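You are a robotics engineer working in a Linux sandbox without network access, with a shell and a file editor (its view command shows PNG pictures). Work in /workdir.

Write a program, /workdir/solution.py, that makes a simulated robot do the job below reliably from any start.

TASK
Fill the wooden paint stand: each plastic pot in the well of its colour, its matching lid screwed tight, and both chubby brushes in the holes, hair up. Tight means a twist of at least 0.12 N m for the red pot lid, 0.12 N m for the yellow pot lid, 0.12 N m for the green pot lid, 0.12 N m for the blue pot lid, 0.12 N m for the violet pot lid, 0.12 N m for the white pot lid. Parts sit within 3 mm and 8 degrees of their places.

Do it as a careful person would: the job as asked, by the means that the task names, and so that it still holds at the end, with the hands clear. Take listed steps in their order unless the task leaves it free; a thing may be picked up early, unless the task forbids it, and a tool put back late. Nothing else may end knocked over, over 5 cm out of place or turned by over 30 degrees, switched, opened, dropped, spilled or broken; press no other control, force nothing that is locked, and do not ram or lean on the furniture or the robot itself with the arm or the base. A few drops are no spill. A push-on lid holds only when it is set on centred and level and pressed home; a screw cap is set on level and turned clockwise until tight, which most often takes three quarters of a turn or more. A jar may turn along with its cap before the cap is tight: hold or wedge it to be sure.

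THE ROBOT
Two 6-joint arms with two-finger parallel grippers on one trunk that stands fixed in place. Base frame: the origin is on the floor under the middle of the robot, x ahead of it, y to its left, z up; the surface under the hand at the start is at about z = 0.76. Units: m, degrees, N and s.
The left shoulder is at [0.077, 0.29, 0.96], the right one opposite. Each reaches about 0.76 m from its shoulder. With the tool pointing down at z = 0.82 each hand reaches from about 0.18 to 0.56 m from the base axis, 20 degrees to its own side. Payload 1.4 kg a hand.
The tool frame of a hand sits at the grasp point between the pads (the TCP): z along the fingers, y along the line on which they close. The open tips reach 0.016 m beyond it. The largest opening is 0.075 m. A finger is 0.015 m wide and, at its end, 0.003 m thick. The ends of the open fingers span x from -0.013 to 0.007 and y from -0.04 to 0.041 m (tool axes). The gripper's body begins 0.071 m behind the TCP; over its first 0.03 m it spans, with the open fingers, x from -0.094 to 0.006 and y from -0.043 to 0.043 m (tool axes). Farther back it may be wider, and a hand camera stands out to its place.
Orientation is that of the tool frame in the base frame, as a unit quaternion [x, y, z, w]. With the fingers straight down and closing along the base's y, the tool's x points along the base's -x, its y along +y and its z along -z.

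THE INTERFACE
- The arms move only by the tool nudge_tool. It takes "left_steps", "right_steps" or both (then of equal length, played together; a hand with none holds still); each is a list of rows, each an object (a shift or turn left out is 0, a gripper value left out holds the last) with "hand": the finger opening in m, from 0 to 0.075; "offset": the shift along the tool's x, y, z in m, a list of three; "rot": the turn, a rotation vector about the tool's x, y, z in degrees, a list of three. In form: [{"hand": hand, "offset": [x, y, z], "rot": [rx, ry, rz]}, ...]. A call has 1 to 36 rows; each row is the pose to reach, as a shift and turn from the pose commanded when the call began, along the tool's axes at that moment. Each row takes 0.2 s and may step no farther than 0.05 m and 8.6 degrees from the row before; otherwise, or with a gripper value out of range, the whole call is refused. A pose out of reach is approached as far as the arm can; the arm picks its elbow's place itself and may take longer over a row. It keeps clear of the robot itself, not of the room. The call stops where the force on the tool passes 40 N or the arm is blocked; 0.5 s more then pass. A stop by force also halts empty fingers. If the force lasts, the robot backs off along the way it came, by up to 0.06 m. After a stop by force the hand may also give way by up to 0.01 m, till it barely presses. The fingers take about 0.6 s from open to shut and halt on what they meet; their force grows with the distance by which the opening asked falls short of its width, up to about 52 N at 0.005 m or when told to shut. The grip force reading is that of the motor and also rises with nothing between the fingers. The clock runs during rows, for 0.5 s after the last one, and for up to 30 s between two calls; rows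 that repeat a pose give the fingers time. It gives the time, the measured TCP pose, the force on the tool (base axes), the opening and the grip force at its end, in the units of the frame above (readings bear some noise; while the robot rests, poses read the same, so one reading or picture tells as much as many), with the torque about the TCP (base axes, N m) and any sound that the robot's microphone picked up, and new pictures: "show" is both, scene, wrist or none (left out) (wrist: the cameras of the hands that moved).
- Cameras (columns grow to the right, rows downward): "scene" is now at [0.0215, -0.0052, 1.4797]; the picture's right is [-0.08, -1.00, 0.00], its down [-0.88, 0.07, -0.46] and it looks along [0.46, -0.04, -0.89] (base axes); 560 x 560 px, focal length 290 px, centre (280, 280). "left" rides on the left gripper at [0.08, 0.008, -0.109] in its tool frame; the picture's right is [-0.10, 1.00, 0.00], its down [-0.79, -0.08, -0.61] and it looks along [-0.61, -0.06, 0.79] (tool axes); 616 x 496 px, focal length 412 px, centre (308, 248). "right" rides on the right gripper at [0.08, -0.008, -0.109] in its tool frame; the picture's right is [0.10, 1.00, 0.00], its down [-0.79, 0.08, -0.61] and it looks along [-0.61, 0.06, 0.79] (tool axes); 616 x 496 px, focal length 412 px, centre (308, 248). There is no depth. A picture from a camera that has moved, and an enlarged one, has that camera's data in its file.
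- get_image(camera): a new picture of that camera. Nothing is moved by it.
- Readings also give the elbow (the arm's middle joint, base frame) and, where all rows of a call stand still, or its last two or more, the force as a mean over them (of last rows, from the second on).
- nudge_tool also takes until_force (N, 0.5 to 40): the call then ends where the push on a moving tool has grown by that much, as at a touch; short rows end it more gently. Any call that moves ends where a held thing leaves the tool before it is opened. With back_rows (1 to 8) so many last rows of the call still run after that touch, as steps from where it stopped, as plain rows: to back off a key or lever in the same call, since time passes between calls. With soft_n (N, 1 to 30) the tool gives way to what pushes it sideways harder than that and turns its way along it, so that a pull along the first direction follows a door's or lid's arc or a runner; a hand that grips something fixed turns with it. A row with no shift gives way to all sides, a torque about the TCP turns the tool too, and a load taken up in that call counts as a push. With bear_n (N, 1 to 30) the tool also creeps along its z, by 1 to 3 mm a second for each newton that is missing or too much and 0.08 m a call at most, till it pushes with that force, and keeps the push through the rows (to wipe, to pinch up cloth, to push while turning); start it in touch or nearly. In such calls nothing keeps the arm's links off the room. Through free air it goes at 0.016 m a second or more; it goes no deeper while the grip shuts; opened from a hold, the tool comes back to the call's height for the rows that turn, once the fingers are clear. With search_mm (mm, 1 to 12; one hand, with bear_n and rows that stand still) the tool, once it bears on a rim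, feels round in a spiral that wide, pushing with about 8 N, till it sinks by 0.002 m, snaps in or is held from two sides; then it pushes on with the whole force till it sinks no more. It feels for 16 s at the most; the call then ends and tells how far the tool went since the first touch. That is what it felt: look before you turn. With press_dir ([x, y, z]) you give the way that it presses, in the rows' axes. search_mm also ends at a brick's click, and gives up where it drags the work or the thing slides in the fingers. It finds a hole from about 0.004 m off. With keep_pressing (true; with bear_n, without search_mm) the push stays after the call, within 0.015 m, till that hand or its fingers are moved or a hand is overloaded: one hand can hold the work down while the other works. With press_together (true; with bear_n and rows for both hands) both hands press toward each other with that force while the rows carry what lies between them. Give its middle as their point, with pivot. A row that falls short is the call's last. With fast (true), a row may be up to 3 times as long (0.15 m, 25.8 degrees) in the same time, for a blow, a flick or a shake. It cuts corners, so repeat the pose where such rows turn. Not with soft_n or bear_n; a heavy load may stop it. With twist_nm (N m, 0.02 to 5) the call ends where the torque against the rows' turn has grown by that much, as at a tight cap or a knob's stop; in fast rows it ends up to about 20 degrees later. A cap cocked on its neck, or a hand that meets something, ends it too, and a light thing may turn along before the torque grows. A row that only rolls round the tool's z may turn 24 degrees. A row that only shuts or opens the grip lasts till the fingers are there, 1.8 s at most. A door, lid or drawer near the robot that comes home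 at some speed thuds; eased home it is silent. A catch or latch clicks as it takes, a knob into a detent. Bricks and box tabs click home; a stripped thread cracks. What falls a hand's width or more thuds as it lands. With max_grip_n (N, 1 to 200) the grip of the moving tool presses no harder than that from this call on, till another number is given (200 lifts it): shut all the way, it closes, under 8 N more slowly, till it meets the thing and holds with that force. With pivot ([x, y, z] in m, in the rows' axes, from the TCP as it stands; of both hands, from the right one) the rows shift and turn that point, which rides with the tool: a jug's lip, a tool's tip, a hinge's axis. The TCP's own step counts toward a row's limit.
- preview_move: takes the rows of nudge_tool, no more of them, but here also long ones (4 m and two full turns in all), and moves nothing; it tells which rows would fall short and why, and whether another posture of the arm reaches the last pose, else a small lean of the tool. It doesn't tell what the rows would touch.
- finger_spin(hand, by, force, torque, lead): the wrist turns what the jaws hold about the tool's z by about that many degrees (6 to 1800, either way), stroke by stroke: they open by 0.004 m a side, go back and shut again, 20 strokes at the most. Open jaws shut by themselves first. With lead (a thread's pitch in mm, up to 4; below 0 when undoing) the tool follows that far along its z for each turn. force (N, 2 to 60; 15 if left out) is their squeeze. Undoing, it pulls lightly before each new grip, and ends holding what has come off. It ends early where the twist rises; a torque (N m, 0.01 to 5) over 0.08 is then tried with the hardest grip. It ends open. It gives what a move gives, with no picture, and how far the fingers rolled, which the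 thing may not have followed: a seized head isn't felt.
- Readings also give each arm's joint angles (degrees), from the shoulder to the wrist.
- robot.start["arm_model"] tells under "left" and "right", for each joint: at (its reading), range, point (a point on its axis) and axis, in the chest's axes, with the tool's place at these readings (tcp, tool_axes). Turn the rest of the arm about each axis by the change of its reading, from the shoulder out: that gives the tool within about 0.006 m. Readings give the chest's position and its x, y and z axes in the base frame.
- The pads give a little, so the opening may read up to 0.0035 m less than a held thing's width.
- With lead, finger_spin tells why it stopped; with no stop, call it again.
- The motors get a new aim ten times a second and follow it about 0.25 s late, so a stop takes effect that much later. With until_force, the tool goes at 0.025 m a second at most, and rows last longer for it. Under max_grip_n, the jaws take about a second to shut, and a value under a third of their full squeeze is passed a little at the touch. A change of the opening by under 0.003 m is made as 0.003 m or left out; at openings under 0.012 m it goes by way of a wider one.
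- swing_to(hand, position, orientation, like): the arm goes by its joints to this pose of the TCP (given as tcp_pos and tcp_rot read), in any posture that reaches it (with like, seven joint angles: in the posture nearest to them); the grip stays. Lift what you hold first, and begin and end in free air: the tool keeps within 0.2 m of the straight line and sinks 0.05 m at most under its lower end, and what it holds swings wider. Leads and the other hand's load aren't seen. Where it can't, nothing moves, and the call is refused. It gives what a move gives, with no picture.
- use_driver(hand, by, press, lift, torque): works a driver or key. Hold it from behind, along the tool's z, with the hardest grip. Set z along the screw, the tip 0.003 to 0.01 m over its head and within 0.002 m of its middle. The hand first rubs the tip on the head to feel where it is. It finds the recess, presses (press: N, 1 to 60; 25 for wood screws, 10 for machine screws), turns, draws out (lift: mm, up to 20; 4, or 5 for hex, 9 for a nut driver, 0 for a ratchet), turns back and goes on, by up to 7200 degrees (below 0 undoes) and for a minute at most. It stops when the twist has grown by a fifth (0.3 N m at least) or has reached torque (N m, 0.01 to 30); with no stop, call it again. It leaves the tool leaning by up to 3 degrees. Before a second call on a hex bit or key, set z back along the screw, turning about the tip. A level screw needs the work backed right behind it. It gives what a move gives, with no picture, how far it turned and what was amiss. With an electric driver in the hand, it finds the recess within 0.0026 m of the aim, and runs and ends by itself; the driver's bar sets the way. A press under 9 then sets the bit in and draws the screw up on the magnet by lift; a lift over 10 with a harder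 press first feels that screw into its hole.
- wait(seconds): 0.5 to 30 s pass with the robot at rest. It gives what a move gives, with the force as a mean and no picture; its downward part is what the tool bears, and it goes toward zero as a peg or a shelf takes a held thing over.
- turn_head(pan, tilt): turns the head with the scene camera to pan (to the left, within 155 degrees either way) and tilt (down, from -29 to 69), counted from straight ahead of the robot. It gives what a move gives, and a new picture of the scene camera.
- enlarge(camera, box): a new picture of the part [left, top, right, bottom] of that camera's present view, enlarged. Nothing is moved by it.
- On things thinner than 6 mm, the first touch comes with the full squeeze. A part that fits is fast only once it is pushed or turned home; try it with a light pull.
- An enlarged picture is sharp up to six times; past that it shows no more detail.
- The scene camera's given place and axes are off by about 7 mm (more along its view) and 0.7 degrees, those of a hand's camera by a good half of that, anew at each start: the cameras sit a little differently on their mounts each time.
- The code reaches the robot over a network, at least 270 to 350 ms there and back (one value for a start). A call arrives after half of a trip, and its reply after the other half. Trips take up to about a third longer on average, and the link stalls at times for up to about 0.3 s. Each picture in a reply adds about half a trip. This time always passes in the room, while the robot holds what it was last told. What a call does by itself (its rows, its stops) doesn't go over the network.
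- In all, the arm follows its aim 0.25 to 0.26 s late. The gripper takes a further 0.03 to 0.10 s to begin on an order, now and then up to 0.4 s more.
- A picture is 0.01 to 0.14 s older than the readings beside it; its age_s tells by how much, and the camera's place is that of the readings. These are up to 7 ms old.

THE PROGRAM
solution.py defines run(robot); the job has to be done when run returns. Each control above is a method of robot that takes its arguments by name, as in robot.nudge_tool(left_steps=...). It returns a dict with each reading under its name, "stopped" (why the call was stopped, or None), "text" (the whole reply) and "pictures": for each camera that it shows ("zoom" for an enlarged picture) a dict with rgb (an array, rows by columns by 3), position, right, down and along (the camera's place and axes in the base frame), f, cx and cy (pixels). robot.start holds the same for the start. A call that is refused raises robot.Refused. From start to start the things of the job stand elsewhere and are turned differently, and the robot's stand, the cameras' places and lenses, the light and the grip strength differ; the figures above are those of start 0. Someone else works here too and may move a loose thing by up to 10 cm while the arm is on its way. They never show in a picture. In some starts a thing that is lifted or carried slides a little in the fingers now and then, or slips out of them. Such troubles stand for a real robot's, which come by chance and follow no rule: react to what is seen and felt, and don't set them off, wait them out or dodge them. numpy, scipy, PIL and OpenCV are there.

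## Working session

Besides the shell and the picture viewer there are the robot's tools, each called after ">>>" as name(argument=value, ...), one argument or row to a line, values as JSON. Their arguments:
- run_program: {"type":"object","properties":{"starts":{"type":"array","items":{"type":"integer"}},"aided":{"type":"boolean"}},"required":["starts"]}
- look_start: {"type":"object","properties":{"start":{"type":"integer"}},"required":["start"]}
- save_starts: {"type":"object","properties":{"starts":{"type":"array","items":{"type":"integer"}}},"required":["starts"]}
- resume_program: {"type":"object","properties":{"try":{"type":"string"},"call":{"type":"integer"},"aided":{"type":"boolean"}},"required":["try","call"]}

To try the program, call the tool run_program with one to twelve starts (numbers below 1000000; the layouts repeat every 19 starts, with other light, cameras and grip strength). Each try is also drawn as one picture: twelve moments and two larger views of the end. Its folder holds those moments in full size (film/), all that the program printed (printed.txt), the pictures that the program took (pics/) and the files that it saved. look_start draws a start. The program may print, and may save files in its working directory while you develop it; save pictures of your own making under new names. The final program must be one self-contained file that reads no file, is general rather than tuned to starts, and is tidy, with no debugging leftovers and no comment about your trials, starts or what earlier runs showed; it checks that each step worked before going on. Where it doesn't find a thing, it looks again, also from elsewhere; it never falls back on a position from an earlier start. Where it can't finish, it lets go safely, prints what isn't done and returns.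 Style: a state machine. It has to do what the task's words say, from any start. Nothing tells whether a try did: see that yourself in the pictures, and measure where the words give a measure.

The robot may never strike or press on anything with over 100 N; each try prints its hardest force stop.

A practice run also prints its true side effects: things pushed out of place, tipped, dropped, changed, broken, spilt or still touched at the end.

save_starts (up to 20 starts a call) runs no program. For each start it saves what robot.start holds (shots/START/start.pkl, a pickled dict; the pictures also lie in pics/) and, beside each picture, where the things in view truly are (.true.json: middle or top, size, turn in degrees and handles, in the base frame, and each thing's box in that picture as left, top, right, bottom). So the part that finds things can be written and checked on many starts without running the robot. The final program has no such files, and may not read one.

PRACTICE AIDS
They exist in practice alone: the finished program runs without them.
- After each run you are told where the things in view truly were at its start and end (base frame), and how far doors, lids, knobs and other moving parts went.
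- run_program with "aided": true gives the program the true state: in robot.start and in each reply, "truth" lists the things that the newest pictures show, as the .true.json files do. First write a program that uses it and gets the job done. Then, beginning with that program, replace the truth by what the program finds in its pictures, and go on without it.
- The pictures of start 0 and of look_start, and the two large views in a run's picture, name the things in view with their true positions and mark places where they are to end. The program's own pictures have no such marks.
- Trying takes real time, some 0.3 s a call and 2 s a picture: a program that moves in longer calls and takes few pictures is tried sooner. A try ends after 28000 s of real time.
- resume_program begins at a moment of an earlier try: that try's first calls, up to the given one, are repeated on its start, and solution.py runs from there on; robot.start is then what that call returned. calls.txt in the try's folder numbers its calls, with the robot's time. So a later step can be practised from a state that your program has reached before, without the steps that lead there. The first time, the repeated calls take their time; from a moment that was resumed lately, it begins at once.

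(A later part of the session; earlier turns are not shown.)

```bash
cd /workdir; cut -c1-200 runs/057_start137/log.txt
```

```text
#1371 plant_brush chubby brush t=2688 real=0
  #1376 rest chubby brush 1  [ 497.8 -128.1  781.6] m0.56 err [ 2.1  2.7 -2.4] tilt 89/90
  #1379 rest chubby brush 2  [ 541.5 -134.6  783.8] m0.53 err [45.8 -3.8 -0.2] tilt 92/90
  #1388 take left chubby brush grip [-1.7 -0.   3.7] lean -143/0.0 w 10.0
  #1396 held left chubby brush 1  moved [ 11.8  -0.1 -10.2] 1.8 deg m0.64 err [ 23.2 -16.6  -4.1] tilt 92/92
  #1399 held left chubby brush 2  moved [ 11.    4.  -10.3] 2.0 deg m0.58 err [ 25.5 -13.1  -4.2] tilt 92/92
  #1406 take right chubby brush grip [41.7 -0.  16.4] lean -75/-0.0 w 9.2
  #1406 met at [-121.2   29.7  867. ] axis [ 0.9 -0.5 -0. ]
  #1414 GLIDE right worst [ 2.1  1.3 10. ] of [ 1.2 10.3]
  PATH 35
    21 [ -7.2  25.5  99.1  21.7 -21.5  29.2] [532.  333.9 898.3] room 95
    22 [-11.2  26.3  99.6  18.8 -22.5  30.6] [540.6 304.6 895.7] room 91
    23 [-15.2  27.1 100.1  15.8 -23.6  32.1] [546.9 274.3 893.4] room 81
    24 [-19.1  27.9 100.5  12.8 -24.7  33.6] [551.  243.2 891.2] room 67
    25 [-23.1  28.8 101.    9.9 -25.8  35. ] [552.6 211.5 889.3] room 50
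    26 [-27.   29.6 101.4   6.9 -26.8  36.5] [551.7 179.4 887.5] room 48
    27 [-31.   30.4 101.9   4.  -27.9  37.9] [548.2 147.1 886. ] room 47
    28 [-35.   31.2 102.3   1.  -29.   39.4] [542.2 114.8 884.6] room 46
    29 [-38.9  32.  102.8  -1.9 -30.   40.9] [533.7  82.8 883.5] room 44
    30 [-42.9  32.8 103.3  -4.9 -31.1  42.3] [522.6  51.4 882.5] room 43
    31 [-46.8  33.6 103.7  -7.8 -32.2  43.8] [508.9  20.6 881.6] room 39
    32 [-50.8  34.4 104.2 -10.8 -33.3  45.2] [492.9  -9.2 880.9] room 42
    33 [-54.8  35.3 104.6 -13.7 -34.3  46.7] [474.4 -37.9 880.3] room 42
    34 [-54.8  35.3 104.6 -13.7 -34.3  46.7] [474.5 -37.9 880.4] room 42
  #1418 anchor [ 0.6  0.1 -0.4] [ 0.1 -0.1 -0.2]
  PATH 19
    5 [-48.1  33.1 106.4 -11.  -18.4  62.5] [496.5 -20.3 872.9] room 34
    6 [-46.5  32.6 106.8 -10.3 -14.4  66.5] [500.8 -16.3 871.7] room 33
    7 [-44.8  32.1 107.3  -9.7 -10.4  70.5] [504.5 -12.3 870.7] room 32
    8 [-43.2  31.5 107.7  -9.   -6.5  74.4] [507.6  -8.4 870.2] room 31
    9 [-41.5  31.  108.1  -8.3  -2.5  78.4] [510.2  -4.7 870. ] room 31
    10 [-39.8  30.5 108.6  -7.6   1.5  82.3] [512.3  -1.  870.2] room 31
    11 [-38.2  29.9 109.   -7.    5.5  86.3] [513.9   2.5 871. ] room 32
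    12 [-36.5  29.4 109.4  -6.3   9.5  90.3] [515.    6.  872.2] room 33
    13 [-34.9  28.9 109.9  -5.6  13.5  94.2] [515.6   9.5 874.1] room 35
    14 [-33.2  28.3 110.3  -4.9  17.4  98.2] [515.7  12.9 876.5] room 38
    15 [-31.5  27.8 110.7  -4.3  21.4 102.1] [515.4  16.3 879.6] room 41
    16 [-29.9  27.3 111.2  -3.6  25.4 106.1] [514.6  19.8 883.4] room 43
    17 [-28.2  26.7 111.6  -2.9  29.4 110.1] [513.5  23.4 887.8] room 46
    18 [-28.2  26.7 111.6  -2.9  29.4 110.1] [513.5  23.4 887.9] room 46
  #1421 anchor [ 1.1  0.4 -0.2] [ 0.1  0.1 -0.1]
  PATH 31
    17 [29.1 16.8 99.3 44.9 12.6 47.2] [410.1 490.  919.1] room 100
    18 [32.6 16.1 98.5 47.9 11.5 43.2] [388.4 505.7 924.6] room 91
    19 [36.2 15.5 97.7 50.9 10.5 39.3] [366.2 519.3 930.5] room 100
    20 [39.8 14.9 97.  53.9  9.4 35.4] [343.6 530.8 936.6] room 100
    21 [43.4 14.3 96.2 56.9  8.4 31.4] [320.8 540.2 943.1] room 100
    22 [46.9 13.6 95.4 59.8  7.3 27.5] [298.1 547.6 949.9] room 100
    23 [50.5 13.  94.6 62.8  6.3 23.6] [275.5 553.1 956.8] room 100
    24 [54.1 12.4 93.9 65.8  5.2 19.7] [253.2 556.7 964.1] room 92
    25 [57.7 11.8 93.1 68.8  4.2 15.7] [231.4 558.6 971.5] room 92
    26 [61.3 11.1 92.3 71.8  3.1 11.8] [210.2 558.8 979.1] room 93
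    27 [64.8 10.5 91.6 74.8  2.1  7.9] [189.6 557.4 986.8] room 93
    28 [68.4  9.9 90.8 77.8  1.   3.9] [169.9 554.6 994.6] room 92
    29 [72.   9.3 90.  80.8 -0.   0. ] [ 151.   550.5 1002.6] room 97
    30 [72.   9.3 90.  80.7 -0.   0. ] [ 151.   550.5 1002.6] room 97
  #1424 held right chubby brush 2  moved [16.6  1.9  2.7] 1.8 deg m0.75 err [ 1.3 -0.4 10.3] tilt 1/1
  PATH 36
    22 [-11.1  33.6  84.4  35.  -31.5  19.4] [544.8 319.8 909. ] room 100
    23 [-15.1  34.8  84.1  32.8 -33.   20.4] [552.7 289.6 905.9] room 94
    24 [-19.1  36.   83.8  30.7 -34.5  21.3] [558.4 258.4 903. ] room 79
    25 [-23.   37.1  83.6  28.5 -36.   22.2] [561.7 226.4 900.1] room 62
    26 [-27.   38.3  83.3  26.3 -37.5  23.1] [562.5 193.8 897.3] room 58
    27 [-30.9  39.4  83.   24.1 -39.   24.1] [560.8 160.7 894.5] room 48
    28 [-34.9  40.6  82.7  21.9 -40.5  25. ] [556.4 127.5 891.9] room 34
    29 [-38.9  41.8  82.5  19.8 -42.   25.9] [549.5  94.3 889.2] room 25
    30 [-42.8  42.9  82.2  17.6 -43.5  26.8] [539.8  61.5 886.7] room 21
    31 [-46.8  44.1  81.9  15.4 -45.   27.8] [527.6  29.1 884.1] room 20
    32 [-50.7  45.2  81.7  13.2 -46.5  28.7] [512.8  -2.5 881.6] room 16
    33 [-54.7  46.4  81.4  11.  -48.   29.6] [495.4 -33.1 879.2] room 26
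    34 [-58.6  47.6  81.1   8.9 -49.5  30.5] [475.5 -62.6 876.7] room 38
    35 [-58.6  47.6  81.1   8.8 -49.5  30.5] [475.6 -62.6 876.7] room 38
  #1431 anchor [ 0.3 -0.5 -0.3] [ 0.1 -0.1 -0.2]
  PATH 18
    4 [-54.5  43.   87.2   6.  -37.8  40.7] [489.7 -46.4 873.7] room 36
    5 [-53.1  41.5  89.2   5.  -33.8  44. ] [493.4 -41.4 873.3] room 35
    6 [-51.7  40.   91.2   4.  -29.9  47.4] [496.6 -36.6 873.1] room 34
    7 [-50.4  38.5  93.3   3.  -26.   50.8] [499.2 -31.9 873.2] room 34
    8 [-49.   37.   95.3   2.1 -22.1  54.2] [501.4 -27.4 873.7] room 35
    9 [-47.6  35.5  97.3   1.1 -18.2  57.5] [503.  -23.1 874.5] room 35
    10 [-46.2  34.   99.3   0.1 -14.3  60.9] [504.  -19.  875.7] room 37
    11 [-44.8  32.5 101.4  -0.9 -10.4  64.3] [504.5 -15.  877.2] room 38
    12 [-43.4  31.  103.4  -1.8  -6.5  67.7] [504.5 -11.2 879.1] room 40
    13 [-42.1  29.5 105.4  -2.8  -2.5  71. ] [503.8  -7.6 881.5] room 42
    14 [-40.7  28.  107.4  -3.8   1.4  74.4] [502.6  -4.1 884.3] room 45
    15 [-39.3  26.4 109.5  -4.8   5.3  77.8] [500.8  -0.6 887.5] room 48
    16 [-37.9  24.9 111.5  -5.7   9.2  81.2] [498.5   2.7 891.2] room 51
    17 [-37.9  24.9 111.5  -5.8   9.2  81.2] [498.5   2.7 891.2] room 51
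  #1434 anchor [ 0.8  0.1 -0.1] [ 0.1  0.  -0.2]
  PATH 31
    17 [24.9 16.  99.2 43.7  3.9 34.8] [413.8 481.4 924.3] room 100
    18 [28.8 15.4 98.5 46.8  3.6 31.9] [392.5 498.5 929.4] room 100
    19 [32.7 14.9 97.7 49.9  3.3 29. ] [370.4 513.4 934.7] room 100
    20 [36.7 14.3 96.9 53.   3.  26.1] [347.7 526.1 940.4] room 100
    21 [40.6 13.7 96.2 56.1  2.6 23.2] [324.8 536.6 946.4] room 100
    22 [44.5 13.2 95.4 59.1  2.3 20.3] [301.7 545.1 952.6] room 100
    23 [48.4 12.6 94.6 62.2  2.  17.4] [278.7 551.4 959.1] room 100
    24 [52.4 12.1 93.9 65.3  1.6 14.5] [255.9 555.8 965.8] room 94
    25 [56.3 11.5 93.1 68.4  1.3 11.6] [233.5 558.2 972.7] room 93
    26 [60.2 10.9 92.3 71.5  1.   8.7] [211.7 558.8 979.9] room 94
    27 [64.1 10.4 91.6 74.6  0.7  5.8] [190.6 557.6 987.3] room 94
    28 [68.1  9.8 90.8 77.7  0.3  2.9] [170.3 554.8 994.9] room 92
    29 [72.   9.3 90.  80.8 -0.   0. ] [ 151.   550.5 1002.6] room 97
    30 [72.   9.3 90.  80.7 -0.   0. ] [ 151.   550.5 1002.6] room 97
  #1436 held right chubby brush 2  moved [11.6 -1.1  2.7] 0.8 deg m0.97 err [ 1.8  0.3 -0.5] tilt 1/1
  PATH 36
    22 [-11.1  33.6  84.5  34.9 -31.5  19.4] [544.6 319.8 908.6] room 100
    23 [-15.1  34.8  84.2  32.7 -33.   20.3] [552.6 289.6 905.5] room 93
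    24 [-19.1  35.9  83.9  30.5 -34.5  21.3] [558.2 258.4 902.5] room 79
    25 [-23.   37.1  83.7  28.4 -36.   22.2] [561.5 226.4 899.6] room 62
    26 [-27.   38.3  83.4  26.2 -37.5  23.1] [562.3 193.8 896.8] room 58
    27 [-30.9  39.4  83.1  24.  -39.   24. ] [560.6 160.7 894. ] room 48
    28 [-34.9  40.6  82.9  21.8 -40.5  25. ] [556.2 127.5 891.3] room 36
    29 [-38.9  41.7  82.6  19.6 -42.   25.9] [549.2  94.4 888.7] room 25
    30 [-42.8  42.9  82.4  17.4 -43.5  26.8] [539.6  61.6 886.1] room 16
    31 [-46.8  44.1  82.1  15.3 -45.   27.7] [527.3  29.2 883.6] room 21
    32 [-50.7  45.2  81.8  13.1 -46.5  28.7] [512.5  -2.3 881. ] room 17
    33 [-54.7  46.4  81.6  10.9 -48.   29.6] [495.1 -32.9 878.6] room 26
    34 [-58.7  47.6  81.3   8.7 -49.5  30.5] [475.3 -62.3 876.1] room 45
    35 [-58.7  47.6  81.3   8.7 -49.5  30.5] [475.3 -62.4 876.1] room 45
  #1442 anchor [ 0.8 -0.8 -0.5] [ 0.1 -0.1 -0.4]
  PATH 19
    5 [-53.1  42.9  85.    9.5 -34.2  39. ] [494.5 -45.4 874.7] room 30
    6 [-51.7  41.8  85.9   9.7 -30.4  41.1] [498.1 -41.3 875. ] room 27
    7 [-50.3  40.6  86.8   9.9 -26.5  43.2] [501.2 -37.3 875.6] room 25
    8 [-49.   39.5  87.7  10.1 -22.7  45.4] [503.9 -33.4 876.5] room 24
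    9 [-47.6  38.3  88.6  10.3 -18.9  47.5] [506.1 -29.6 877.7] room 24
    10 [-46.2  37.2  89.5  10.5 -15.1  49.6] [507.8 -25.9 879.3] room 24
    11 [-44.8  36.   90.4  10.7 -11.2  51.7] [509.1 -22.2 881.2] room 25
    12 [-43.4  34.8  91.3  10.9  -7.4  53.8] [510.  -18.6 883.5] room 26
    13 [-42.   33.7  92.2  11.1  -3.6  55.9] [510.5 -15.1 886.2] room 27
    14 [-40.6  32.5  93.2  11.3   0.3  58.1] [510.5 -11.7 889.4] room 29
    15 [-39.3  31.4  94.1  11.5   4.1  60.2] [510.2  -8.3 892.9] room 31
    16 [-37.9  30.2  95.   11.7   7.9  62.3] [509.6  -4.9 896.9] room 34
    17 [-36.5  29.1  95.9  11.9  11.7  64.4] [508.5  -1.6 901.3] room 40
    18 [-36.5  29.1  95.9  11.8  11.7  64.4] [508.6  -1.7 901.4] room 40
  #1445 anchor [ 1.1  0.1 -0.3] [ 0.1  0.  -0.2]
  PATH 31
    17 [25.5 17.7 92.5 51.2  5.  27.6] [412.9 476.8 940.9] room 100
    18 [29.4 17.  92.3 53.7  4.6 25.3] [391.8 493.9 945.2] room 100
    19 [33.3 16.3 92.1 56.2  4.2 23. ] [370.  508.9 949.6] room 100
    20 [37.1 15.6 91.9 58.6  3.8 20.7] [347.7 521.8 954.3] room 100
    21 [41.  14.9 91.7 61.1  3.4 18.4] [325.  532.7 959.1] room 100
    22 [44.9 14.2 91.5 63.5  2.9 16.1] [302.1 541.5 964. ] room 100
    23 [48.8 13.5 91.3 66.   2.5 13.8] [279.3 548.2 969.2] room 100
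    24 [52.6 12.8 91.1 68.5  2.1 11.5] [256.6 553.1 974.4] room 95
    25 [56.5 12.1 90.9 70.9  1.7  9.2] [234.2 556.  979.8] room 91
    26 [60.4 11.4 90.6 73.4  1.3  6.9] [212.4 557.1 985.3] room 92
    27 [64.3 10.7 90.4 75.8  0.8  4.6] [191.1 556.5 991. ] room 93
    28 [68.1 10.  90.2 78.3  0.4  2.3] [170.6 554.2 996.7] room 91
    29 [72.   9.3 90.  80.8 -0.   0. ] [ 151.   550.5 1002.6] room 97
    30 [72.   9.3 90.  80.7 -0.   0. ] [ 151.   550.5 1002.6] room 97
  #1447 held right chubby brush 2  moved [ 1.  -0.8  0.6] 0.4 deg m0.97 err [ 1.8  0.1 -1.9] tilt 1/1
  #1454 LAG right cmd [560.6 -54.4 889.9] read [569.3 -47.1 926.8] deg [-0.4 -4.1 -4.7] q [ 12.6  45.   76.3  11.6 -63.  -40.3]
  #1455 INSERT right chubby brush False h 21.6 [-2.4  2.1 33.6] tilt 1.2 grip [70.8  0.1 22.4] lean -74/-0.7 w 8.5 lands 8 beside [2. 0.]
  PATH 36
    22 [-11.2  33.6  84.5  34.9 -31.5  19.4] [544.4 319.8 908.7] room 100
    23 [-15.1  34.7  84.3  32.7 -33.   20.3] [552.4 289.6 905.6] room 94
    24 [-19.1  35.9  84.   30.6 -34.5  21.3] [558.  258.4 902.6] room 79
    25 [-23.   37.1  83.7  28.4 -36.   22.2] [561.3 226.4 899.7] room 62
    26 [-27.   38.2  83.5  26.2 -37.5  23.1] [562.1 193.8 896.9] room 58
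    27 [-31.   39.4  83.2  24.  -39.   24. ] [560.3 160.8 894.2] room 48
    28 [-34.9  40.5  82.9  21.8 -40.5  25. ] [556.  127.6 891.5] room 36
    29 [-38.9  41.7  82.7  19.6 -42.   25.9] [549.   94.5 888.9] room 25
    30 [-42.8  42.8  82.4  17.5 -43.5  26.8] [539.3  61.6 886.3] room 15
    31 [-46.8  44.   82.2  15.3 -45.   27.7] [527.1  29.3 883.8] room 21
    32 [-50.8  45.2  81.9  13.1 -46.5  28.7] [512.2  -2.2 881.3] room 16
    33 [-54.7  46.3  81.6  10.9 -48.   29.6] [494.9 -32.8 878.8] room 26
    34 [-58.7  47.5  81.4   8.7 -49.5  30.5] [475.  -62.2 876.3] room 44
    35 [-58.7  47.5  81.4   8.7 -49.5  30.5] [475.1 -62.2 876.4] room 44
  #1462 anchor [ 0.2 -0.7 -0.5] [ 0.  -0.1 -0.4]
  PATH 19
    5 [-53.1  42.9  85.    9.5 -34.2  39. ] [494.3 -45.2 875. ] room 31
    6 [-51.7  41.7  85.9   9.7 -30.4  41.1] [497.9 -41.2 875.3] room 28
    7 [-50.4  40.5  86.8   9.9 -26.5  43.2] [501.  -37.2 875.9] room 26
    8 [-49.   39.4  87.8  10.1 -22.7  45.3] [503.6 -33.3 876.7] room 23
    9 [-47.6  38.2  88.7  10.3 -18.9  47.5] [505.8 -29.5 878. ] room 24
    10 [-46.2  37.1  89.6  10.5 -15.1  49.6] [507.6 -25.7 879.5] room 24
    11 [-44.8  35.9  90.5  10.7 -11.2  51.7] [508.9 -22.  881.5] room 25
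    12 [-43.4  34.8  91.4  10.9  -7.4  53.8] [509.8 -18.5 883.8] room 25
    13 [-42.   33.6  92.3  11.1  -3.6  55.9] [510.3 -15.  886.5] room 27
    14 [-40.6  32.5  93.2  11.3   0.3  58.1] [510.3 -11.5 889.6] room 29
    15 [-39.3  31.3  94.1  11.5   4.1  60.2] [510.   -8.1 893.1] room 31
    16 [-37.9  30.2  95.   11.7   7.9  62.3] [509.3  -4.8 897.1] room 35
    17 [-36.5  29.   96.   11.9  11.7  64.4] [508.3  -1.5 901.5] room 40
    18 [-36.5  29.   95.9  11.9  11.7  64.4] [508.3  -1.5 901.6] room 40
  #1465 anchor [1.3 0.1 0. ] [ 0.2 -0.  -0.2]
  PATH 31
    17 [25.5 17.7 92.6 51.3  5.  27.6] [412.8 476.7 941. ] room 100
    18 [29.4 17.  92.4 53.7  4.6 25.3] [391.7 493.8 945.2] room 100
    19 [33.3 16.3 92.1 56.2  4.2 23. ] [369.9 508.8 949.7] room 100
    20 [37.1 15.6 91.9 58.6  3.8 20.7] [347.6 521.7 954.3] room 100
    21 [41.  14.9 91.7 61.1  3.4 18.4] [324.9 532.6 959.1] room 100
    22 [44.9 14.2 91.5 63.5  2.9 16.1] [302.1 541.4 964.1] room 100
    23 [48.8 13.5 91.3 66.   2.5 13.8] [279.2 548.2 969.2] room 100
    24 [52.6 12.8 91.1 68.5  2.1 11.5] [256.5 553.  974.4] room 95
    25 [56.5 12.1 90.9 70.9  1.7  9.2] [234.2 556.  979.8] room 90
    26 [60.4 11.4 90.7 73.4  1.3  6.9] [212.3 557.1 985.3] room 92
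    27 [64.3 10.7 90.4 75.8  0.8  4.6] [191.1 556.5 991. ] room 93
    28 [68.1 10.  90.2 78.3  0.4  2.3] [170.6 554.2 996.7] room 91
    29 [72.   9.3 90.  80.8 -0.   0. ] [ 151.   550.5 1002.6] room 97
    30 [72.   9.3 90.  80.7 -0.   0. ] [ 151.   550.5 1002.6] room 97
  #1467 held right chubby brush 2  moved [0.6 1.2 3.7] 1.3 deg m0.96 err [ 2.2  1.  -0.9] tilt 1/1
  #1480 LAG right cmd [562.1 -62.  890.4] read [568.  -51.9 927.6] deg [-0.3 -4.3 -3.9] q [ 12.3  44.5  76.   14.2 -62.5 -41.9]
  #1481 LAG right cmd [561.9 -61.9 890.5] read [571.1 -53.6 928.9] deg [-0.3 -4.6 -5.6] q [ 12.   44.9  75.3  14.5 -63.  -43.5]
  #1482 INSERT right chubby brush False h 22.0 [-0.4 -3.1 30.9] tilt 0.5 grip [71.5  1.3 26.1] lean -73/-0.5 w 8.0 lands 4 beside [-2.  0.]
  PATH 36
    22 [-11.2  33.6  84.5  34.9 -31.5  19.4] [544.5 319.5 908.3] room 100
    23 [-15.1  34.8  84.2  32.7 -33.   20.3] [552.4 289.3 905.2] room 93
    24 [-19.1  36.   84.   30.5 -34.5  21.2] [558.1 258.1 902.2] room 79
    25 [-23.1  37.1  83.7  28.3 -36.   22.1] [561.3 226.1 899.3] room 62
    26 [-27.   38.3  83.5  26.2 -37.5  23.1] [562.1 193.5 896.5] room 57
    27 [-31.   39.4  83.2  24.  -39.   24. ] [560.3 160.5 893.7] room 51
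    28 [-35.   40.6  82.9  21.8 -40.5  24.9] [555.9 127.3 891. ] room 39
    29 [-38.9  41.8  82.7  19.6 -42.   25.8] [548.9  94.1 888.4] room 26
    30 [-42.9  42.9  82.4  17.4 -43.5  26.8] [539.2  61.3 885.8] room 17
    31 [-46.8  44.1  82.1  15.2 -45.   27.7] [526.9  29.  883.2] room 23
    32 [-50.8  45.2  81.9  13.1 -46.5  28.6] [512.   -2.6 880.7] room 17
    33 [-54.8  46.4  81.6  10.9 -48.   29.5] [494.6 -33.1 878.2] room 27
    34 [-58.7  47.6  81.4   8.7 -49.5  30.5] [474.7 -62.5 875.7] room 46
    35 [-58.7  47.6  81.3   8.7 -49.5  30.5] [474.8 -62.6 875.7] room 46
  #1489 anchor [ 0.3 -0.5 -0.4] [ 0.  -0.1 -0.2]
  PATH 19
    5 [-53.2  42.9  85.    9.5 -34.2  38.9] [494.  -45.6 874.3] room 31
    6 [-51.8  41.8  86.    9.7 -30.4  41.1] [497.6 -41.5 874.6] room 29
    7 [-50.4  40.6  86.9   9.8 -26.6  43.2] [500.7 -37.5 875.2] room 27
    8 [-49.   39.5  87.8  10.  -22.8  45.3] [503.4 -33.6 876.1] room 25
    9 [-47.6  38.3  88.7  10.2 -18.9  47.4] [505.5 -29.8 877.3] room 24
    10 [-46.2  37.1  89.6  10.4 -15.1  49.5] [507.3 -26.  878.9] room 25
    11 [-44.9  36.   90.5  10.6 -11.3  51.7] [508.6 -22.4 880.8] room 25
    12 [-43.5  34.8  91.5  10.8  -7.4  53.8] [509.5 -18.8 883.1] room 26
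    13 [-42.1  33.7  92.4  11.   -3.6  55.9] [510.  -15.3 885.9] room 28
    14 [-40.7  32.5  93.3  11.2   0.2  58. ] [510.  -11.8 889. ] room 29
    15 [-39.3  31.4  94.2  11.4   4.   60.1] [509.7  -8.5 892.5] room 32
    16 [-37.9  30.2  95.1  11.5   7.9  62.3] [509.   -5.1 896.5] room 36
    17 [-36.5  29.   96.   11.7  11.7  64.4] [508.   -1.8 900.9] room 41
    18 [-36.5  29.   96.   11.7  11.7  64.4] [508.1  -1.8 901. ] room 41
  #1492 anchor [ 1.   0.1 -0.3] [ 0.1  0.  -0.2]
  PATH 31
    17 [25.5 17.7 92.6 51.2  5.  27.6] [412.9 476.6 940.7] room 100
    18 [29.4 17.  92.4 53.7  4.6 25.3] [391.8 493.7 945. ] room 100
    19 [33.2 16.3 92.2 56.1  4.2 23. ] [370.  508.8 949.5] room 100
    20 [37.1 15.6 92.  58.6  3.8 20.7] [347.7 521.7 954.1] room 100
    21 [41.  14.9 91.7 61.   3.3 18.4] [325.  532.6 958.9] room 100
    22 [44.9 14.2 91.5 63.5  2.9 16.1] [302.1 541.4 963.9] room 100
    23 [48.7 13.5 91.3 66.   2.5 13.8] [279.3 548.2 969. ] room 100
    24 [52.6 12.8 91.1 68.4  2.1 11.5] [256.6 553.  974.3] room 95
    25 [56.5 12.1 90.9 70.9  1.7  9.2] [234.2 556.  979.7] room 90
    26 [60.4 11.4 90.7 73.4  1.3  6.9] [212.4 557.1 985.3] room 92
    27 [64.2 10.7 90.4 75.8  0.8  4.6] [191.1 556.5 990.9] room 93
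    28 [68.1 10.  90.2 78.3  0.4  2.3] [170.6 554.2 996.7] room 91
    29 [72.   9.3 90.  80.8 -0.   0. ] [ 151.   550.5 1002.6] room 97
    30 [72.   9.3 90.  80.7 -0.   0. ] [ 151.   550.5 1002.6] room 97
  #1494 held right chubby brush 2  moved [ 2.3 -0.7 -0.3] 1.3 deg m0.96 err [ 2.1  0.6 -1.3] tilt 1/1
  #1499 LAG right cmd [558.4 -56.8 892.4] read [565.5 -47.3 929.8] deg [-0.3 -4.5 -3.9] q [ 13.1  44.2  75.1  16.4 -61.2 -42.4]
  #1500 SAYS nudge_tool stopped in row 24 (right hand): the held thing left the tool; the commanded pose is now the measured one
trouble: the right arm stopped in row 24 (right hand): the held thing left the tool; the commanded pose is now the measured one
#1500 recover chubby brush t=3018 real=262
not done: chubby brush
not done: chubby brush
glides 14 [ 3.8  7.2  9.9 10.3]
END #1502 t=3022 real=264 done 6 troubles 1
```

```bash
cd /workdir && cat see.py
```

```text
from hand import *

# ---------------------------------------------------------------- pictures

HUES = {'red': (358, 13, 24), 'green': (136, 30, 46), 'blue': (223, 10, 17), 'violet': (265, 15, 25)}
WOOD = np.array([0.725, 0.61, 0.433])


class View:
    """A picture with its camera's true pose."""

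    def __init__(self, picture, camera, in_front=(), gains=1):
        self.rgb = picture['rgb'] * np.float32(gains / 255)
        self.camera, self.focal = camera, picture['f']
        self.centre = np.array([picture['cx'], picture['cy']]) - 0.5
        self.hsv = cv2.split(cv2.cvtColor(cv2.GaussianBlur(self.rgb, (0, 0), 0.8), cv2.COLOR_RGB2HSV))
        self.maps = {}
        self.open = np.zeros(self.rgb.shape[:2], np.float32)
        self.open[2:-2, 2:-2] = 1
        self.hide(in_front)

    def hide(self, parts):
        for corners in parts:
            cv2.fillConvexPoly(self.open, cv2.convexHull(self.pixels(corners).round().astype(np.int32)), 0)

    def behind(self, things):
        """A copy without what some things hide."""
        view = copy(self)
        view.open = self.open.copy()
        view.hide(apply(thing.pose, thing.outline() * 1.12) for thing in things)
        return view

    def of(self, thing, others):
        """A copy without what is hidden by those of the others that are nearer than a thing."""
        return self.behind(other for other in others if norm((other.pose - self.camera)[:2, 3]) < norm((thing.pose - self.camera)[:2, 3]))

    @property
    def eye(self):
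        return self.camera[:3, 3]

    def pixels(self, points):
        p = apply(inv(self.camera), points)
        return p[..., :2] / np.maximum(p[..., 2:], 0.005) * self.focal + self.centre

    def rays(self, pixels):
        flat = (pixels - self.centre) / self.focal
        return np.concatenate([flat, np.ones_like(flat[..., :1])], -1) @ self.camera[:3, :3].T

    def scale(self, point):
        """Pixels to a metre at a point."""
        return self.focal / max(apply(inv(self.camera), point)[2], 0.02)

    def at_height(self, points, height):
        """The points, moved along their lines of sight to a height."""
        return self.eye + (points - self.eye) * ((height - self.eye[2]) / (points[..., 2] - self.eye[2]))[..., None]

    def sample(self, image, pixels):
        pixels = pixels.astype(np.float32)
        return cv2.remap(image, pixels[..., 0], pixels[..., 1], cv2.INTER_LINEAR)

    def like(self, paint):
        """For each pixel, 0 to 1: how much it looks like a paint, or like two joined by |, mostly the first."""
        if paint not in self.maps:
            hue, saturation, value = self.hsv

            def near(middle, inner, outer):
                return ramp(np.abs((hue - middle + 180) % 360 - 180), outer, inner)

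            if '|' in paint:
                mostly, partly = paint.split('|')
                found = np.maximum(self.like(mostly), 0.8 * self.like(partly))
            elif paint == 'white':
                found = ramp(saturation - 0.15 * near(196, 14, 24), 0.32, 0.17) * ramp(value, 0.18, 0.3)
            elif paint == 'metal':
                found = ramp(saturation, 0.34, 0.22) * ramp(value, 0.1, 0.18)
            elif paint == 'yellow':
                found = near(51, 11, 17) * ramp(saturation, 0.55, 0.68) * ramp(value, 0.15, 0.25)
            elif paint == 'wood':
                found = near(35, 12, 20) * ramp(saturation, 0.18, 0.26) * ramp(saturation, 0.72, 0.62) * ramp(value, 0.1, 0.2)
            elif paint == 'table':
                found = near(196, 8, 14) * ramp(saturation, 0.5, 0.7)
            else:
                found = near(*HUES[paint]) * ramp(saturation, 0.25, 0.42) * ramp(value, 0.04, 0.09)
            self.maps[paint] = found.astype(np.float32)
        return self.maps[paint]


class Camera:
    def __init__(self, robot, name):
        self.robot, self.name, self.first = robot, name, robot.start['pictures'][name]
        self.gains = np.ones(3)

    def balance(self, view, stand):
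        """Takes out the colour cast that a view shows on the stand's wood, unless that is no wood at all."""
        pixels = view.pixels(apply(stand, np.vstack([circle(0.03) + [*well, 0] for well in WELLS.values()])))
        gains = self.gains * WOOD / (np.median(view.sample(view.rgb, pixels[None])[0], 0) + 1e-3)
        if gains.max() < min(1.6 * gains.min(), 2):
            self.gains = gains

    def shows(self, place, in_front, points):
        """For each point, 0 to 1: whether a picture from a pose would show it."""
        view = View(self.first, place, in_front)
        return view.sample(view.open, view.pixels(points).reshape(-1, points.shape[-2], 2)).reshape(points.shape[:-1])

    def view(self, place, around=None, in_front=()):
        """A new picture from this true pose, enlarged around some points if any are given."""
        if around is None:
            return View(self.robot.get_image(camera=self.name)['pictures'][self.name], place, in_front, self.gains)
        pixels, size = View(self.first, place).pixels(around), np.array(self.first['rgb'].shape[1::-1])
        half = np.clip(np.ptp(pixels, axis=0) / size, 0.15, 1).max() * size / 2
        middle = np.clip((pixels.min(0) + pixels.max(0)) / 2, half, size - half)
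        frame = np.r_[middle - half, middle + half].round().astype(int).tolist()
        return View(self.robot.enlarge(camera=self.name, box=frame)['pictures']['zoom'], place, in_front, self.gains)


def contrast(a, b, clear=0.06):
    """0 to 1: how clearly two colours differ."""
    step = norm(a - b) / (norm(a + b) / 2 + 0.2)
    return step**2 / (step**2 + clear**2)


# ---------------------------------------------------------------- what things look like


class StandLooks:
    """The top of the stand: coloured rings and dark holes in wood. Face 0 is the background."""

    SPAN = 0.3
    MIDDLES = np.array([(*place, 0) for place in (*WELLS.values(), *HOLES)])
    RADII = np.array([0.025] * len(WELLS) + [0.00675] * len(HOLES))
    FACES = np.r_[2 + np.arange(len(WELLS)), 0, 0]
    paints = [None, 'wood', *WELLS]

    def faces_met(self, eye, rays):
        met = eye - rays * eye[2] / rays[..., 2:]
        gaps = norm(met[..., None, :] - self.MIDDLES) - self.RADII
        return np.where(gaps.min(-1) < 0, self.FACES[gaps.argmin(-1)], (np.abs(met[..., :2]) < STAND_HALF).all(-1))

    def contour(self, eye):
        rims = [circle(radius) + middle for radius, middle in zip(self.RADII, self.MIDDLES)]
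        corners = np.array([[1, 1, 0], [-1, 1, 0], [-1, -1, 0], [1, -1, 0]]) * np.r_[STAND_HALF, 0]
        sides = np.roll(corners, 1, 0) - corners
        edges = corners + np.linspace(0.04, 0.96, 24)[:, None, None] * sides
        return np.vstack([*rims, *edges]), np.vstack([np.cross(Z, circle(1))] * len(rims) + [unit(sides)] * len(edges))


class RoundLooks:
    """Stacked cylinders as (low, high, radius in mm, paint), each with a side and an end face. Face 0 is the background."""

    SPAN = 0.018

    def __init__(self, parts):
        self.low, self.high, self.radius = np.array([part[:3] for part in parts]).T / 1000
        self.paints = [None, *(part[3] for part in parts for _ in range(2))]

    def cast(self, eye, rays):
        """How far along each ray the thing is met, and the face there."""
        o, d = eye[..., None, :], rays[..., None, :]
        a, b = (d[..., :2] ** 2).sum(-1) + 1e-15, (o[..., :2] * d[..., :2]).sum(-1)
        square = b * b - a * ((o[..., :2] ** 2).sum(-1) - self.radius**2)
        root = np.sqrt(np.maximum(square, 0))
        to_low, to_high = ((z - o[..., 2]) / (d[..., 2] + 1e-15) for z in (self.low, self.high))
        side, end = (-b - root) / a, np.minimum(to_low, to_high)
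        met = np.maximum(side, end)
        met = np.where((square > 0) & (met < np.minimum((root - b) / a, np.maximum(to_low, to_high))), met, np.inf)
        part, met = met.argmin(-1), met.min(-1)
        at_end = np.take_along_axis(end > side, part[..., None], -1)[..., 0]
        return met, np.where(np.isfinite(met), 1 + 2 * part + at_end, 0)

    def faces_met(self, eye, rays):
        return self.cast(eye, rays)[1]

    def contour(self, eye):
        """Points and directions of the rims and flanks that can be seen."""
        points, directions = [], []
        for low, high, radius in zip(self.low, self.high, self.radius):
            for z in sorted({round(low, 4), round(high, 4)}):
                points.append(circle(radius, z, int(radius / 0.0003)))
                directions.append(unit(np.cross(Z, points[-1])))
            for sign in (1, -1):
                a = np.arctan2(eye[1], eye[0]) + sign * np.arccos(radius / max(radius, norm(eye[:2])))
                points.append(radius * np.array([np.cos(a), np.sin(a), 0]) + np.arange(low + 0.0008, high, 0.0015)[:, None] * Z)
                directions.append(0 * points[-1] + Z)
        points, directions = np.vstack(points), np.vstack(directions)
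        seen = self.cast(eye, points - eye)[0] > 1 - 0.0006 / norm(eye)
        return points[seen], directions[seen]


def looks_of(thing):
    colour = thing.colour
    label = [] if colour == 'white' else [(-14.3, 4.6, 17.91, f'{colour}|white')]
    body = [(-19, -17.3, 16.4, 'white'), (-17.3, 6.8, 17.9, 'white'), *label]
    return RoundLooks({
        'pot': body + [(6.8, 17.3, 15.9, 'white'), (17.29, 17.31, 14.3, colour)],
        'jar': body + [(6.8, 9.2, 15.9, 'white'), (9.2, 20.7, 18.15, colour)],
        'lid': [(-6, 5.6, 18.1, colour)],
        'brush': [(-78, -76.5, 5, 'wood'), (-76.5, 28, 5.9, 'wood'), (28, 53.5, 5.5, 'metal'), (53.5, 68, 5.2, 'wood')],
    }[thing.kind])


# ---------------------------------------------------------------- fitting looks to pictures


def spread(shifts, degrees):
    return np.r_[np.broadcast_to(shifts, 3), np.radians(np.broadcast_to(degrees, 3))]


def find_edges(view, looks, place, reach, grain):
    """Contour points, the edges found across them, their normals, merits and weights; the reach counts in grains."""
    eye = apply(inv(place), view.eye)
    points, directions = looks.contour(eye)
    pixels = view.pixels(apply(place, points))
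    normals = unit(view.pixels(apply(place, points + 1e-4 * directions)) - pixels)[:, ::-1] * [1, -1]

    def across(image, offsets):
        return view.sample(image, pixels[:, None] + grain * normals[:, None] * offsets[..., None])

    before, after = (looks.faces_met(eye, view.rays(pixels + k * grain * normals) @ place[:3, :3]) for k in (-1.5, 1.5))
    keep = (before != after) & (across(view.open, np.array([-4, 0, 4])).min(1) > 0.9)
    points, pixels, normals, before, after = (a[keep] for a in (points, pixels, normals, before, after))
    if not keep.any():
        return points, pixels, normals, np.zeros(0), np.zeros(0)
    steps, each = np.arange(-reach - 2, reach + 2.5), np.arange(len(points))
    likes = np.array([across(view.like(paint or looks.paints[1]), steps) for paint in looks.paints])
    first, second = likes[before, each], likes[after, each]
    first, second = (np.where(face[:, None] > 0, 0.2 + 0.8 * own, 1 - 0.6 * other)
                     for face, own, other in ((before, first, second), (after, second, first)))
    colours = across(view.rgb, steps)
    merit = first[:, :-4] * second[:, 4:] * contrast(colours[:, 3:-1], colours[:, 1:-3])
    weight = np.array([0.3 if looks.paints[a] == looks.paints[b] else 1 for a, b in zip(before, after)])
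    best = (merit * (1 - 0.4 * (steps[2:-2] / (reach + 1)) ** 2)).argmax(1)
    offset, fine = steps[2:-2][best], np.arange(-2, 2.1, 0.5)
    for _ in range(2):
        slope = (np.diff(across(view.rgb, offset[:, None] + fine), axis=1) ** 2).sum(2) + 1e-9
        offset = offset + slope @ (fine[1:] - 0.25) / slope.sum(1)
    return points, pixels + grain * normals * offset[:, None], normals, merit[each, best], weight


def fit(views, looks, guess, leeway, axes=np.eye(3), reach=0.003):
    """Moves a pose onto the edges in some views, with a leeway along and about the given axes.

    Each view may show the thing a little larger or smaller, and those after the first also a little shifted.
    Gives the pose, the share of the contour that lies on edges and the number of points that do.
    """
    centre, frame = guess[:3, 3], pose(axes, guess[:3, 3])
    scales = [view.scale(centre) for view in views]
    grains = [max(1, 0.00022 * scale) for scale in scales]
    sights = [along(centre - view.eye, centre)[:3, :3] for view in views]
    for i, view in enumerate(views):
        leeway = np.r_[leeway, [0.001 if i else 1e-6] * 2, norm(centre - view.eye) * (0.6 / scales[i] + 0.00005) / looks.SPAN]
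    x, nudges = np.zeros(len(leeway)), 1e-6 * np.eye(len(leeway) + 1, len(leeway), -1)

    def placed(x):
        return frame @ twist(x) @ inv(frame) @ guess

    def shown(x, i):
        return shift(x[..., 6 + 3 * i:9 + 3 * i] @ sights[i].T) @ placed(x)

    for steps in np.geomspace(np.clip(reach * scales[0] / grains[0], 3, 18), 2, 5).round():
        found = [find_edges(view, looks, shown(x, i), steps, grains[i]) for i, view in enumerate(views)]
        merits, shares = (np.concatenate([edges[k] for edges in found]) for k in (3, 4))
        for _ in range(3):
            misses = np.hstack([((views[i].pixels(apply(shown(x + nudges, i), points)) - edges) * normals).sum(-1) / grains[i]
                                for i, (points, edges, normals, *_) in enumerate(found)])
            slopes = (misses[1:] - misses[0]) * 1e6
            weights = shares * merits / (1 + (misses[0] / (steps / 3)) ** 2) / (steps / 2) ** 2
            x = x - np.linalg.solve(slopes * weights @ slopes.T + np.diag(leeway**-2.0), slopes @ (weights * misses[0]) + x / leeway**2)
    support = shares * ramp(merits, 0.05, 0.3) * ramp(np.abs(misses[0]), 2.2, 0.8)
    owner = np.concatenate([np.full(len(edges[0]), i) for i, edges in enumerate(found)])
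    return placed(x), np.mean([support[owner == i].sum() / max(shares[owner == i].sum(), 24) for i in range(len(views))]), support.sum()


def match_round(view, looks, centre, axes, span):
    """For each axis: the best pose within a span across the line of sight, and how well its paints agree."""
    cell, half = 0.0016, 20
    count = int(span / cell)
    steps = np.arange(-half - count, half + count + 1) * cell
    grid = apply(along(centre - view.eye, centre), np.stack(np.meshgrid(steps, steps, [0]), -1)[:, :, 0])
    middle, inner = slice(count, len(steps) - count), slice(half, len(steps) - half)
    places = along(axes, centre)
    met = looks.faces_met(apply(inv(places), view.eye)[:, None, None], (grid[middle, middle] - view.eye) @ places[:, None, :3, :3])
    pixels = view.pixels(grid)
    seen = view.sample(view.open, pixels)

    def total(regions, image):
        windows = sliding_window_view(image, met.shape[1:]).reshape(-1, met[0].size)
        return regions.reshape(len(axes), -1).astype(np.float32) @ windows.T

    paints = sorted(set(looks.paints[1:]))
    likes = [view.sample(view.like(paint), pixels) * seen for paint in paints]
    regions = [np.array([own == paint for own in looks.paints])[met] for paint in paints]
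    areas = np.array([total(region, seen) for region in regions]) + 1e-3
    shares = np.array([total(region, like) for region, like in zip(regions, likes)]) / areas
    around = maximum_filter(met > 0, (1, 5, 5)) & (met == 0)
    spill = total(around, np.max([like * (0.4 if paint == 'white' and len(paints) > 1 else 1)
                                  for paint, like in zip(paints, likes) if '|' not in paint], 0)) / (total(around, seen) + 1e-3)
    shown = areas.sum(0) / (met > 0).sum((1, 2))[:, None]
    colours = view.sample(view.rgb, pixels)
    steps = np.maximum(*(contrast(np.roll(colours, 1, k), np.roll(colours, -1, k), 0.1) for k in (0, 1)))
    border = maximum_filter(met > 0, (1, 3, 3)) & maximum_filter(met == 0, (1, 3, 3))
    edges = total(border, steps * seen) / (total(border, seen) + 1e-3)
    painted = (shares * areas**0.7).sum(0) / (areas**0.7).sum(0) - 0.4 * spill
    merits = painted * (0.3 + 0.7 * ramp(edges, 0.1, 0.8)) * ramp(shown, 0.2, 0.6)
    return along(axes, grid[inner, inner].reshape(-1, 3)[merits.argmax(1)]), merits.max(1)


def match_brush(view, places):
    """For each pose: how well a wooden handle with a metal ferrule stands out there."""
    spine = apply(places, np.r_[-0.075, np.linspace(-0.072, 0.024, 13), np.linspace(0.032, 0.05, 4)][:, None] * Z)
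    side = unit(np.cross(places[:, None, :3, 2], spine - view.eye))
    side[:, 0] = places[:, :3, 2]

    def at(image, offset):
        return view.sample(image, view.pixels(spine + offset * side))

    flanks = [contrast(at(view.rgb, 0.003 * sign), at(view.rgb, 0.008 * sign)) for sign in (1, -1)]
    flanks[0][:, 0] = 1
    seen = at(view.open, 0)
    handle, ferrule = (((at(view.like(paint), 0) * np.minimum(*flanks) - 0.3) * seen)[:, part].sum(1) / np.maximum(seen[:, part].sum(1), least)
                       for paint, part, least in (('wood', slice(14), 5), ('metal', slice(14, 18), 2)))
    return np.sqrt(np.maximum((handle + 0.3) * (ferrule + 0.3), 0))


def agreement(view, thing, places):
    """For each pose: how well the thing's paints agree with a view."""
    if thing.kind == 'brush':
        return match_brush(view, places)
    return np.hstack([match_round(view, looks_of(thing), place[:3, 3], place[None, :3, 2], 0.002)[1] for place in places])


def close_fit(views, thing, guess, leeway, **options):
    """A thing's pose close to a guess, and its merit by edges and paints."""
    place, support, _ = fit(views, looks_of(thing), guess, leeway, **options)
    return place, (support + np.mean([agreement(view, thing, place[None]) for view in views])) / 2


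def best_fit(views, thing, places, merits, odds, leeway, axes=np.eye(3), count=4):
    """Fits the most promising of some poses; gives the best pose and its merit.

    A pose ranks higher the more of the pictures it explains and the better its odds are.
    """
    radius, low, high = SIZES[thing.kind]

    def rank(places, merits, views):
        slants = np.radians([angle(places[..., :3, 2], view.eye - places[..., :3, 3]) for view in views])
        return (merits + odds(places) - 0.2) * (np.pi * radius * np.abs(np.cos(slants)) + 2 * (high - low) * np.sin(slants)).mean(0) ** 0.5

    found, ranks = [], rank(places, merits, views[:1])
    while len(found) < count and ranks.max() > 0:
        guess = places[ranks.argmax()]
        ranks[(angle(places[:, :3, 2], guess[:3, 2]) < 12) & (norm(places[:, :3, 3] - guess[:3, 3]) < 0.005)] = 0
        if len(views) > 1:
            depths = np.linspace(-0.015, 0.015, 11)
            deeper = shift(depths[:, None] * unit(guess[:3, 3] - views[0].eye)) @ guess
            guess = deeper[(agreement(views[1], thing, deeper) - 5 * np.abs(depths)).argmax()]
        found.append(close_fit(views, thing, guess, leeway, axes=axes))
    return max(found, key=lambda entry: rank(*entry, views), default=(None, 0))


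# ---------------------------------------------------------------- finding things


def spot_stand(view, near, span, yaws):
    """The stand's rough pose, by its rings, within a span of a pose."""
    cell = 0.003
    steps = np.arange(-span - 0.12, span + 0.12, cell)
    grid = np.stack(np.meshgrid(steps, steps, [0], indexing='ij'), -1)[:, :, 0]
    pixels = view.pixels(apply(near, grid))
    radii = norm(np.stack(np.mgrid[-11:12, -11:12], -1)) * cell
    ring, around = ((np.abs(radii - r) < 0.0035).astype(np.float32) for r in (0.0215, 0.03))
    rings = [cv2.filter2D(view.sample(view.like(colour), pixels), -1, ring / ring.sum() - around / around.sum()) for colour in WELLS]
    votes = np.array([sum(np.roll(found, -np.round(middle[:2] / cell).astype(int), (0, 1))
                          for found, middle in zip(rings, apply(spin(float(yaw)), StandLooks.MIDDLES))) for yaw in yaws])
    k, i, j = np.unravel_index(votes.argmax(), votes.shape)
    return near @ shift(grid[i, j]) @ spin(float(yaws[k]))


def find_stand(view, near, span, leeway):
    """The stand's pose as a view shows it: close to a pose or else within a span of it; None if it is not seen."""
    for wide in (False, True):
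        place = spot_stand(view, near, span, range(-24, 25, 4)) if wide else near
        for reach in (0.004, 0.002):
            place, support, count = fit([view], StandLooks(), place, leeway, reach=reach)
        if support > 0.52 and count > 20:
            return place


def seeds(view, thing, low, high):
    """Where the thing may be in a level rectangle: the middles of patches of its colour, or of its ferrule."""
    paint, width, count = ('metal', 0.012, 20) if thing.kind == 'brush' else (thing.colour, 0.03, 5)
    cell = 0.002
    grid = np.stack(np.meshgrid(np.arange(low[0], high[0], cell), np.arange(low[1], high[1], cell), [0.785]), -1)[:, :, 0]
    pixels = view.pixels(grid)
    found = view.sample(view.like(paint) * view.open, pixels)
    strength = np.subtract(*(cv2.GaussianBlur(found, (0, 0), k * width / cell) for k in (0.3, 0.9)))
    peaks = (strength == maximum_filter(strength, int(1.2 * width / cell))) & (strength > 0.08)
    return grid[peaks][np.argsort(-strength[peaks])[:count]]


def resting(view, thing, places, floor):
    """Poses, moved along the line of sight till the thing rests on a floor."""
    depth = places[..., 2, 3] - apply(places, thing.outline())[..., 2].min(-1)
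    return pose(places[..., :3, :3], view.at_height(places[..., :3, 3], floor + depth))


def askew(places):
    """Degrees from standing or lying."""
    return np.abs((angle(places[..., :3, 2], Z) + 45) % 90 - 45)


def floor_under(view, thing, place, stand):
    """The height of what a thing rests on: the stand, a wooden board, rests on that or, also if it leans, the table."""
    if (np.abs(apply(inv(stand), place[:3, 3])[:2]) < STAND_HALF).all():
        return STAND_TOP
    pixels = view.pixels(circle(0.03, BOARD) + place[:3, 3] * [1, 1, 0])
    wood, table = (view.sample(view.like(paint), pixels[None]).sum() for paint in ('wood', 'table'))
    if wood < max(table, 8) or askew(place) > 9:
        return TABLE
    return ON_RESTS - thing.radius if thing.kind == 'brush' else BOARD


def find_on(views, thing, points, floor, known=None):
    """The pose and merit of a thing that rests on a floor near some points of the first view, or as it is known to."""
    view = views[0]
    if thing.kind == 'brush':
        nudges = shift(np.array([(0, y, z - FERRULE) for y in (-0.002, 0, 0.002) for z in (-0.004, 0, 0.004)]))
        lying = spin(np.arange(0, 360, 2.0)[:, None]) @ spin(90.0, Y) @ nudges
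        places = (shift(view.at_height(np.array(points), floor + thing.radius))[:, None, None] @ lying).reshape(-1, 4, 4)
        merits, turns = match_brush(view, places), [1.5, 1.5, 10]
    else:
        axes = directions([0, 14, 27], 14) if thing.kind == 'lid' else directions([0, 20, 90, 160, 180], 15)
        places, merits = match_round(view, looks_of(thing), view.at_height(points[0], floor + SIZES[thing.kind][2]), axes, 0.02)
        places, turns = resting(view, thing, places, floor), 9

    def odds(places):
        changed = 0 if known is None else ramp(angle(places[..., :3, 2], known[:3, 2]), 10, 40) + ramp(norm((places - known)[..., :3, 3]), 0.004, 0.016)
        return -0.05 * ramp(askew(places), 5, 12) - 0.1 * (places[..., 2, 2] < -0.5) - 0.05 * changed

    if known is not None:
        places, merits = np.r_[[known], places], np.r_[2, merits]
    return best_fit(views, thing, places, merits, odds, spread([0.005, 0.005, 0.002 * len(views) ** 2], turns), count=5)


def seat(view, thing, place, floor):
    """A pose from a single view, made to rest on a floor, and upright if it nearly is."""
    flat = angle(place[:3, 2], Z) < 7
    place = resting(view, thing, along(Z, place[:3, 3]) if flat else place, floor)
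    return fit([view], looks_of(thing), place, spread([0.02, 0.02, 0.0015], 0.1 if flat else [2, 2, 5]), reach=0.0015)[0]


def find_at(view, thing, seed, stand, known=None):
    """The pose and merit of a thing that rests near a point of a view from above."""
    place, merit = find_on([view], thing, [seed], floor_under(view, thing, shift(seed), stand), known)
    if place is None:
        return None, 0
    floor = floor_under(view, thing, place, stand)
    return seat(view, thing, place, floor), merit * ramp(abs(Thing(thing.kind, None, place).bottom() - floor), 0.03, 0.012)


def find_standing(view, thing):
    """The exact pose of a thing that stands on the table; several starts keep a label's stripes from passing for its rims."""
    place = resting(view, thing, shift(thing.pose[:3, 3]), TABLE)
    guesses = shift(np.linspace(-0.006, 0.006, 9)[:, None] * unit((place[:3, 3] - view.eye) * [1, 1, 0])) @ place
    fits = [fit([view], looks_of(thing), guess, spread([0.02, 0.02, 0.0015], 0.1), reach=0.001) for guess in guesses]
    return max(fits, key=lambda entry: entry[1])[0]


def right_way_up(view, place):
    """A lid's pose, turned over unless the face in view is plain where it is the top and ringed where it is the hollow."""
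    side = np.sign(apply(inv(place), view.eye)[2])
    rings = np.array([view.pixels(apply(place, circle(radius, 0.0058 * side))) for radius in np.linspace(0.009, 0.017, 16)])
    light, seen = view.sample(view.hsv[2], rings), view.sample(view.open, rings).min(0)
    hollow = np.median(seen * np.ptp(light, axis=0) / (light.mean(0) + 0.01)) > 0.28
    return place if hollow == (side < 0) else place @ pose(DOWN)


def find_again(views, thing):
    """The pose and merit of a thing that should rest about where it was; a brush may lie on its rests or off them."""
    if thing.kind != 'brush':
        return find_on(views, thing, [thing.mark], thing.bottom(), thing.pose)
    points = [thing.mark, *seeds(views[0], thing, thing.mark - 0.035, thing.mark + 0.035)[:4]]
    floors = [floor for floor in (ON_RESTS - thing.radius, (BOARD + TABLE) / 2) if abs(floor - thing.bottom()) > 0.007]
    found = [find_on(views, thing, points, floor, thing.pose) for floor in (thing.bottom(), *floors)]
    return max(found, key=lambda entry: entry[1] + 0.1 * (entry is found[0]))


def find_near(views, thing, guess, leeway, hand, fan=93):
    """The pose and merit of a thing that is held close to a pose; it may have turned between the pads of a hand by a fan of degrees."""
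    axes, pads = hand[:3, :3], hand @ shift(0.01 * Z)
    gripped = apply(inv(guess), pads[:3, 3]) * Z

    def turned(degrees):
        return pads @ spin(degrees, Y) @ inv(pads) @ guess

    def odds(places):
        change = angle(places[..., :3, 2], guess[:3, 2])
        return -0.12 * ramp(change, 0, 24) - 0.05 * ramp(change, 24, 70) - 4 * norm(apply(places, gripped) - apply(guess, gripped))

    if thing.kind == 'brush':
        slides = np.array([a * axes[:, 1] + b * np.cross(axes[:, 1], guess[:3, 2]) + c * guess[:3, 2] for a, b, c in product(
            np.linspace(-1, 1, 5) * leeway[1], np.linspace(-0.005, 0.005, 5), np.linspace(-0.016, 0.016, 9))])
        places = (shift(slides)[:, None] @ turned(np.arange(-60, 61, 1.5))).reshape(-1, 4, 4)
        merits = np.mean([match_brush(view, places) for view in views], 0)
    else:
        thirds = turned(np.linspace(-fan, fan, 63).reshape(3, -1))
        matches = [match_round(views[0], looks_of(thing), third[:, :3, 3].mean(0), third[:, :3, 2], 0.01) for third in thirds]
        places, merits = map(np.concatenate, zip(*matches))
    return best_fit(views, thing, np.r_[[guess], places], np.r_[2, merits], odds, leeway, axes)


def find_home(views, thing, home):
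    """The pose and merit of a thing that should stand in its place in the stand, where it can only lean."""
    foot = home @ shift((SIZES[thing.kind][1] + 0.01) * Z)
    if thing.kind == 'brush':
        for view in views:
            view.hide([apply(foot, np.r_[circle(0.008, -0.012), circle(0.008, HOLE_DEPTH - 0.01)])])
    places = shift(foot[:3, 3]) @ along(directions([0, 2, 4], 2), np.zeros(3)) @ inv(foot) @ home
    best = places[sum(agreement(view, thing, places) for view in views).argmax()]
    return max((close_fit(views, thing, guess, spread([0.003, 0.003, 0.001], 3), reach=0.002) for guess in (home, best)), key=lambda entry: entry[1])
```

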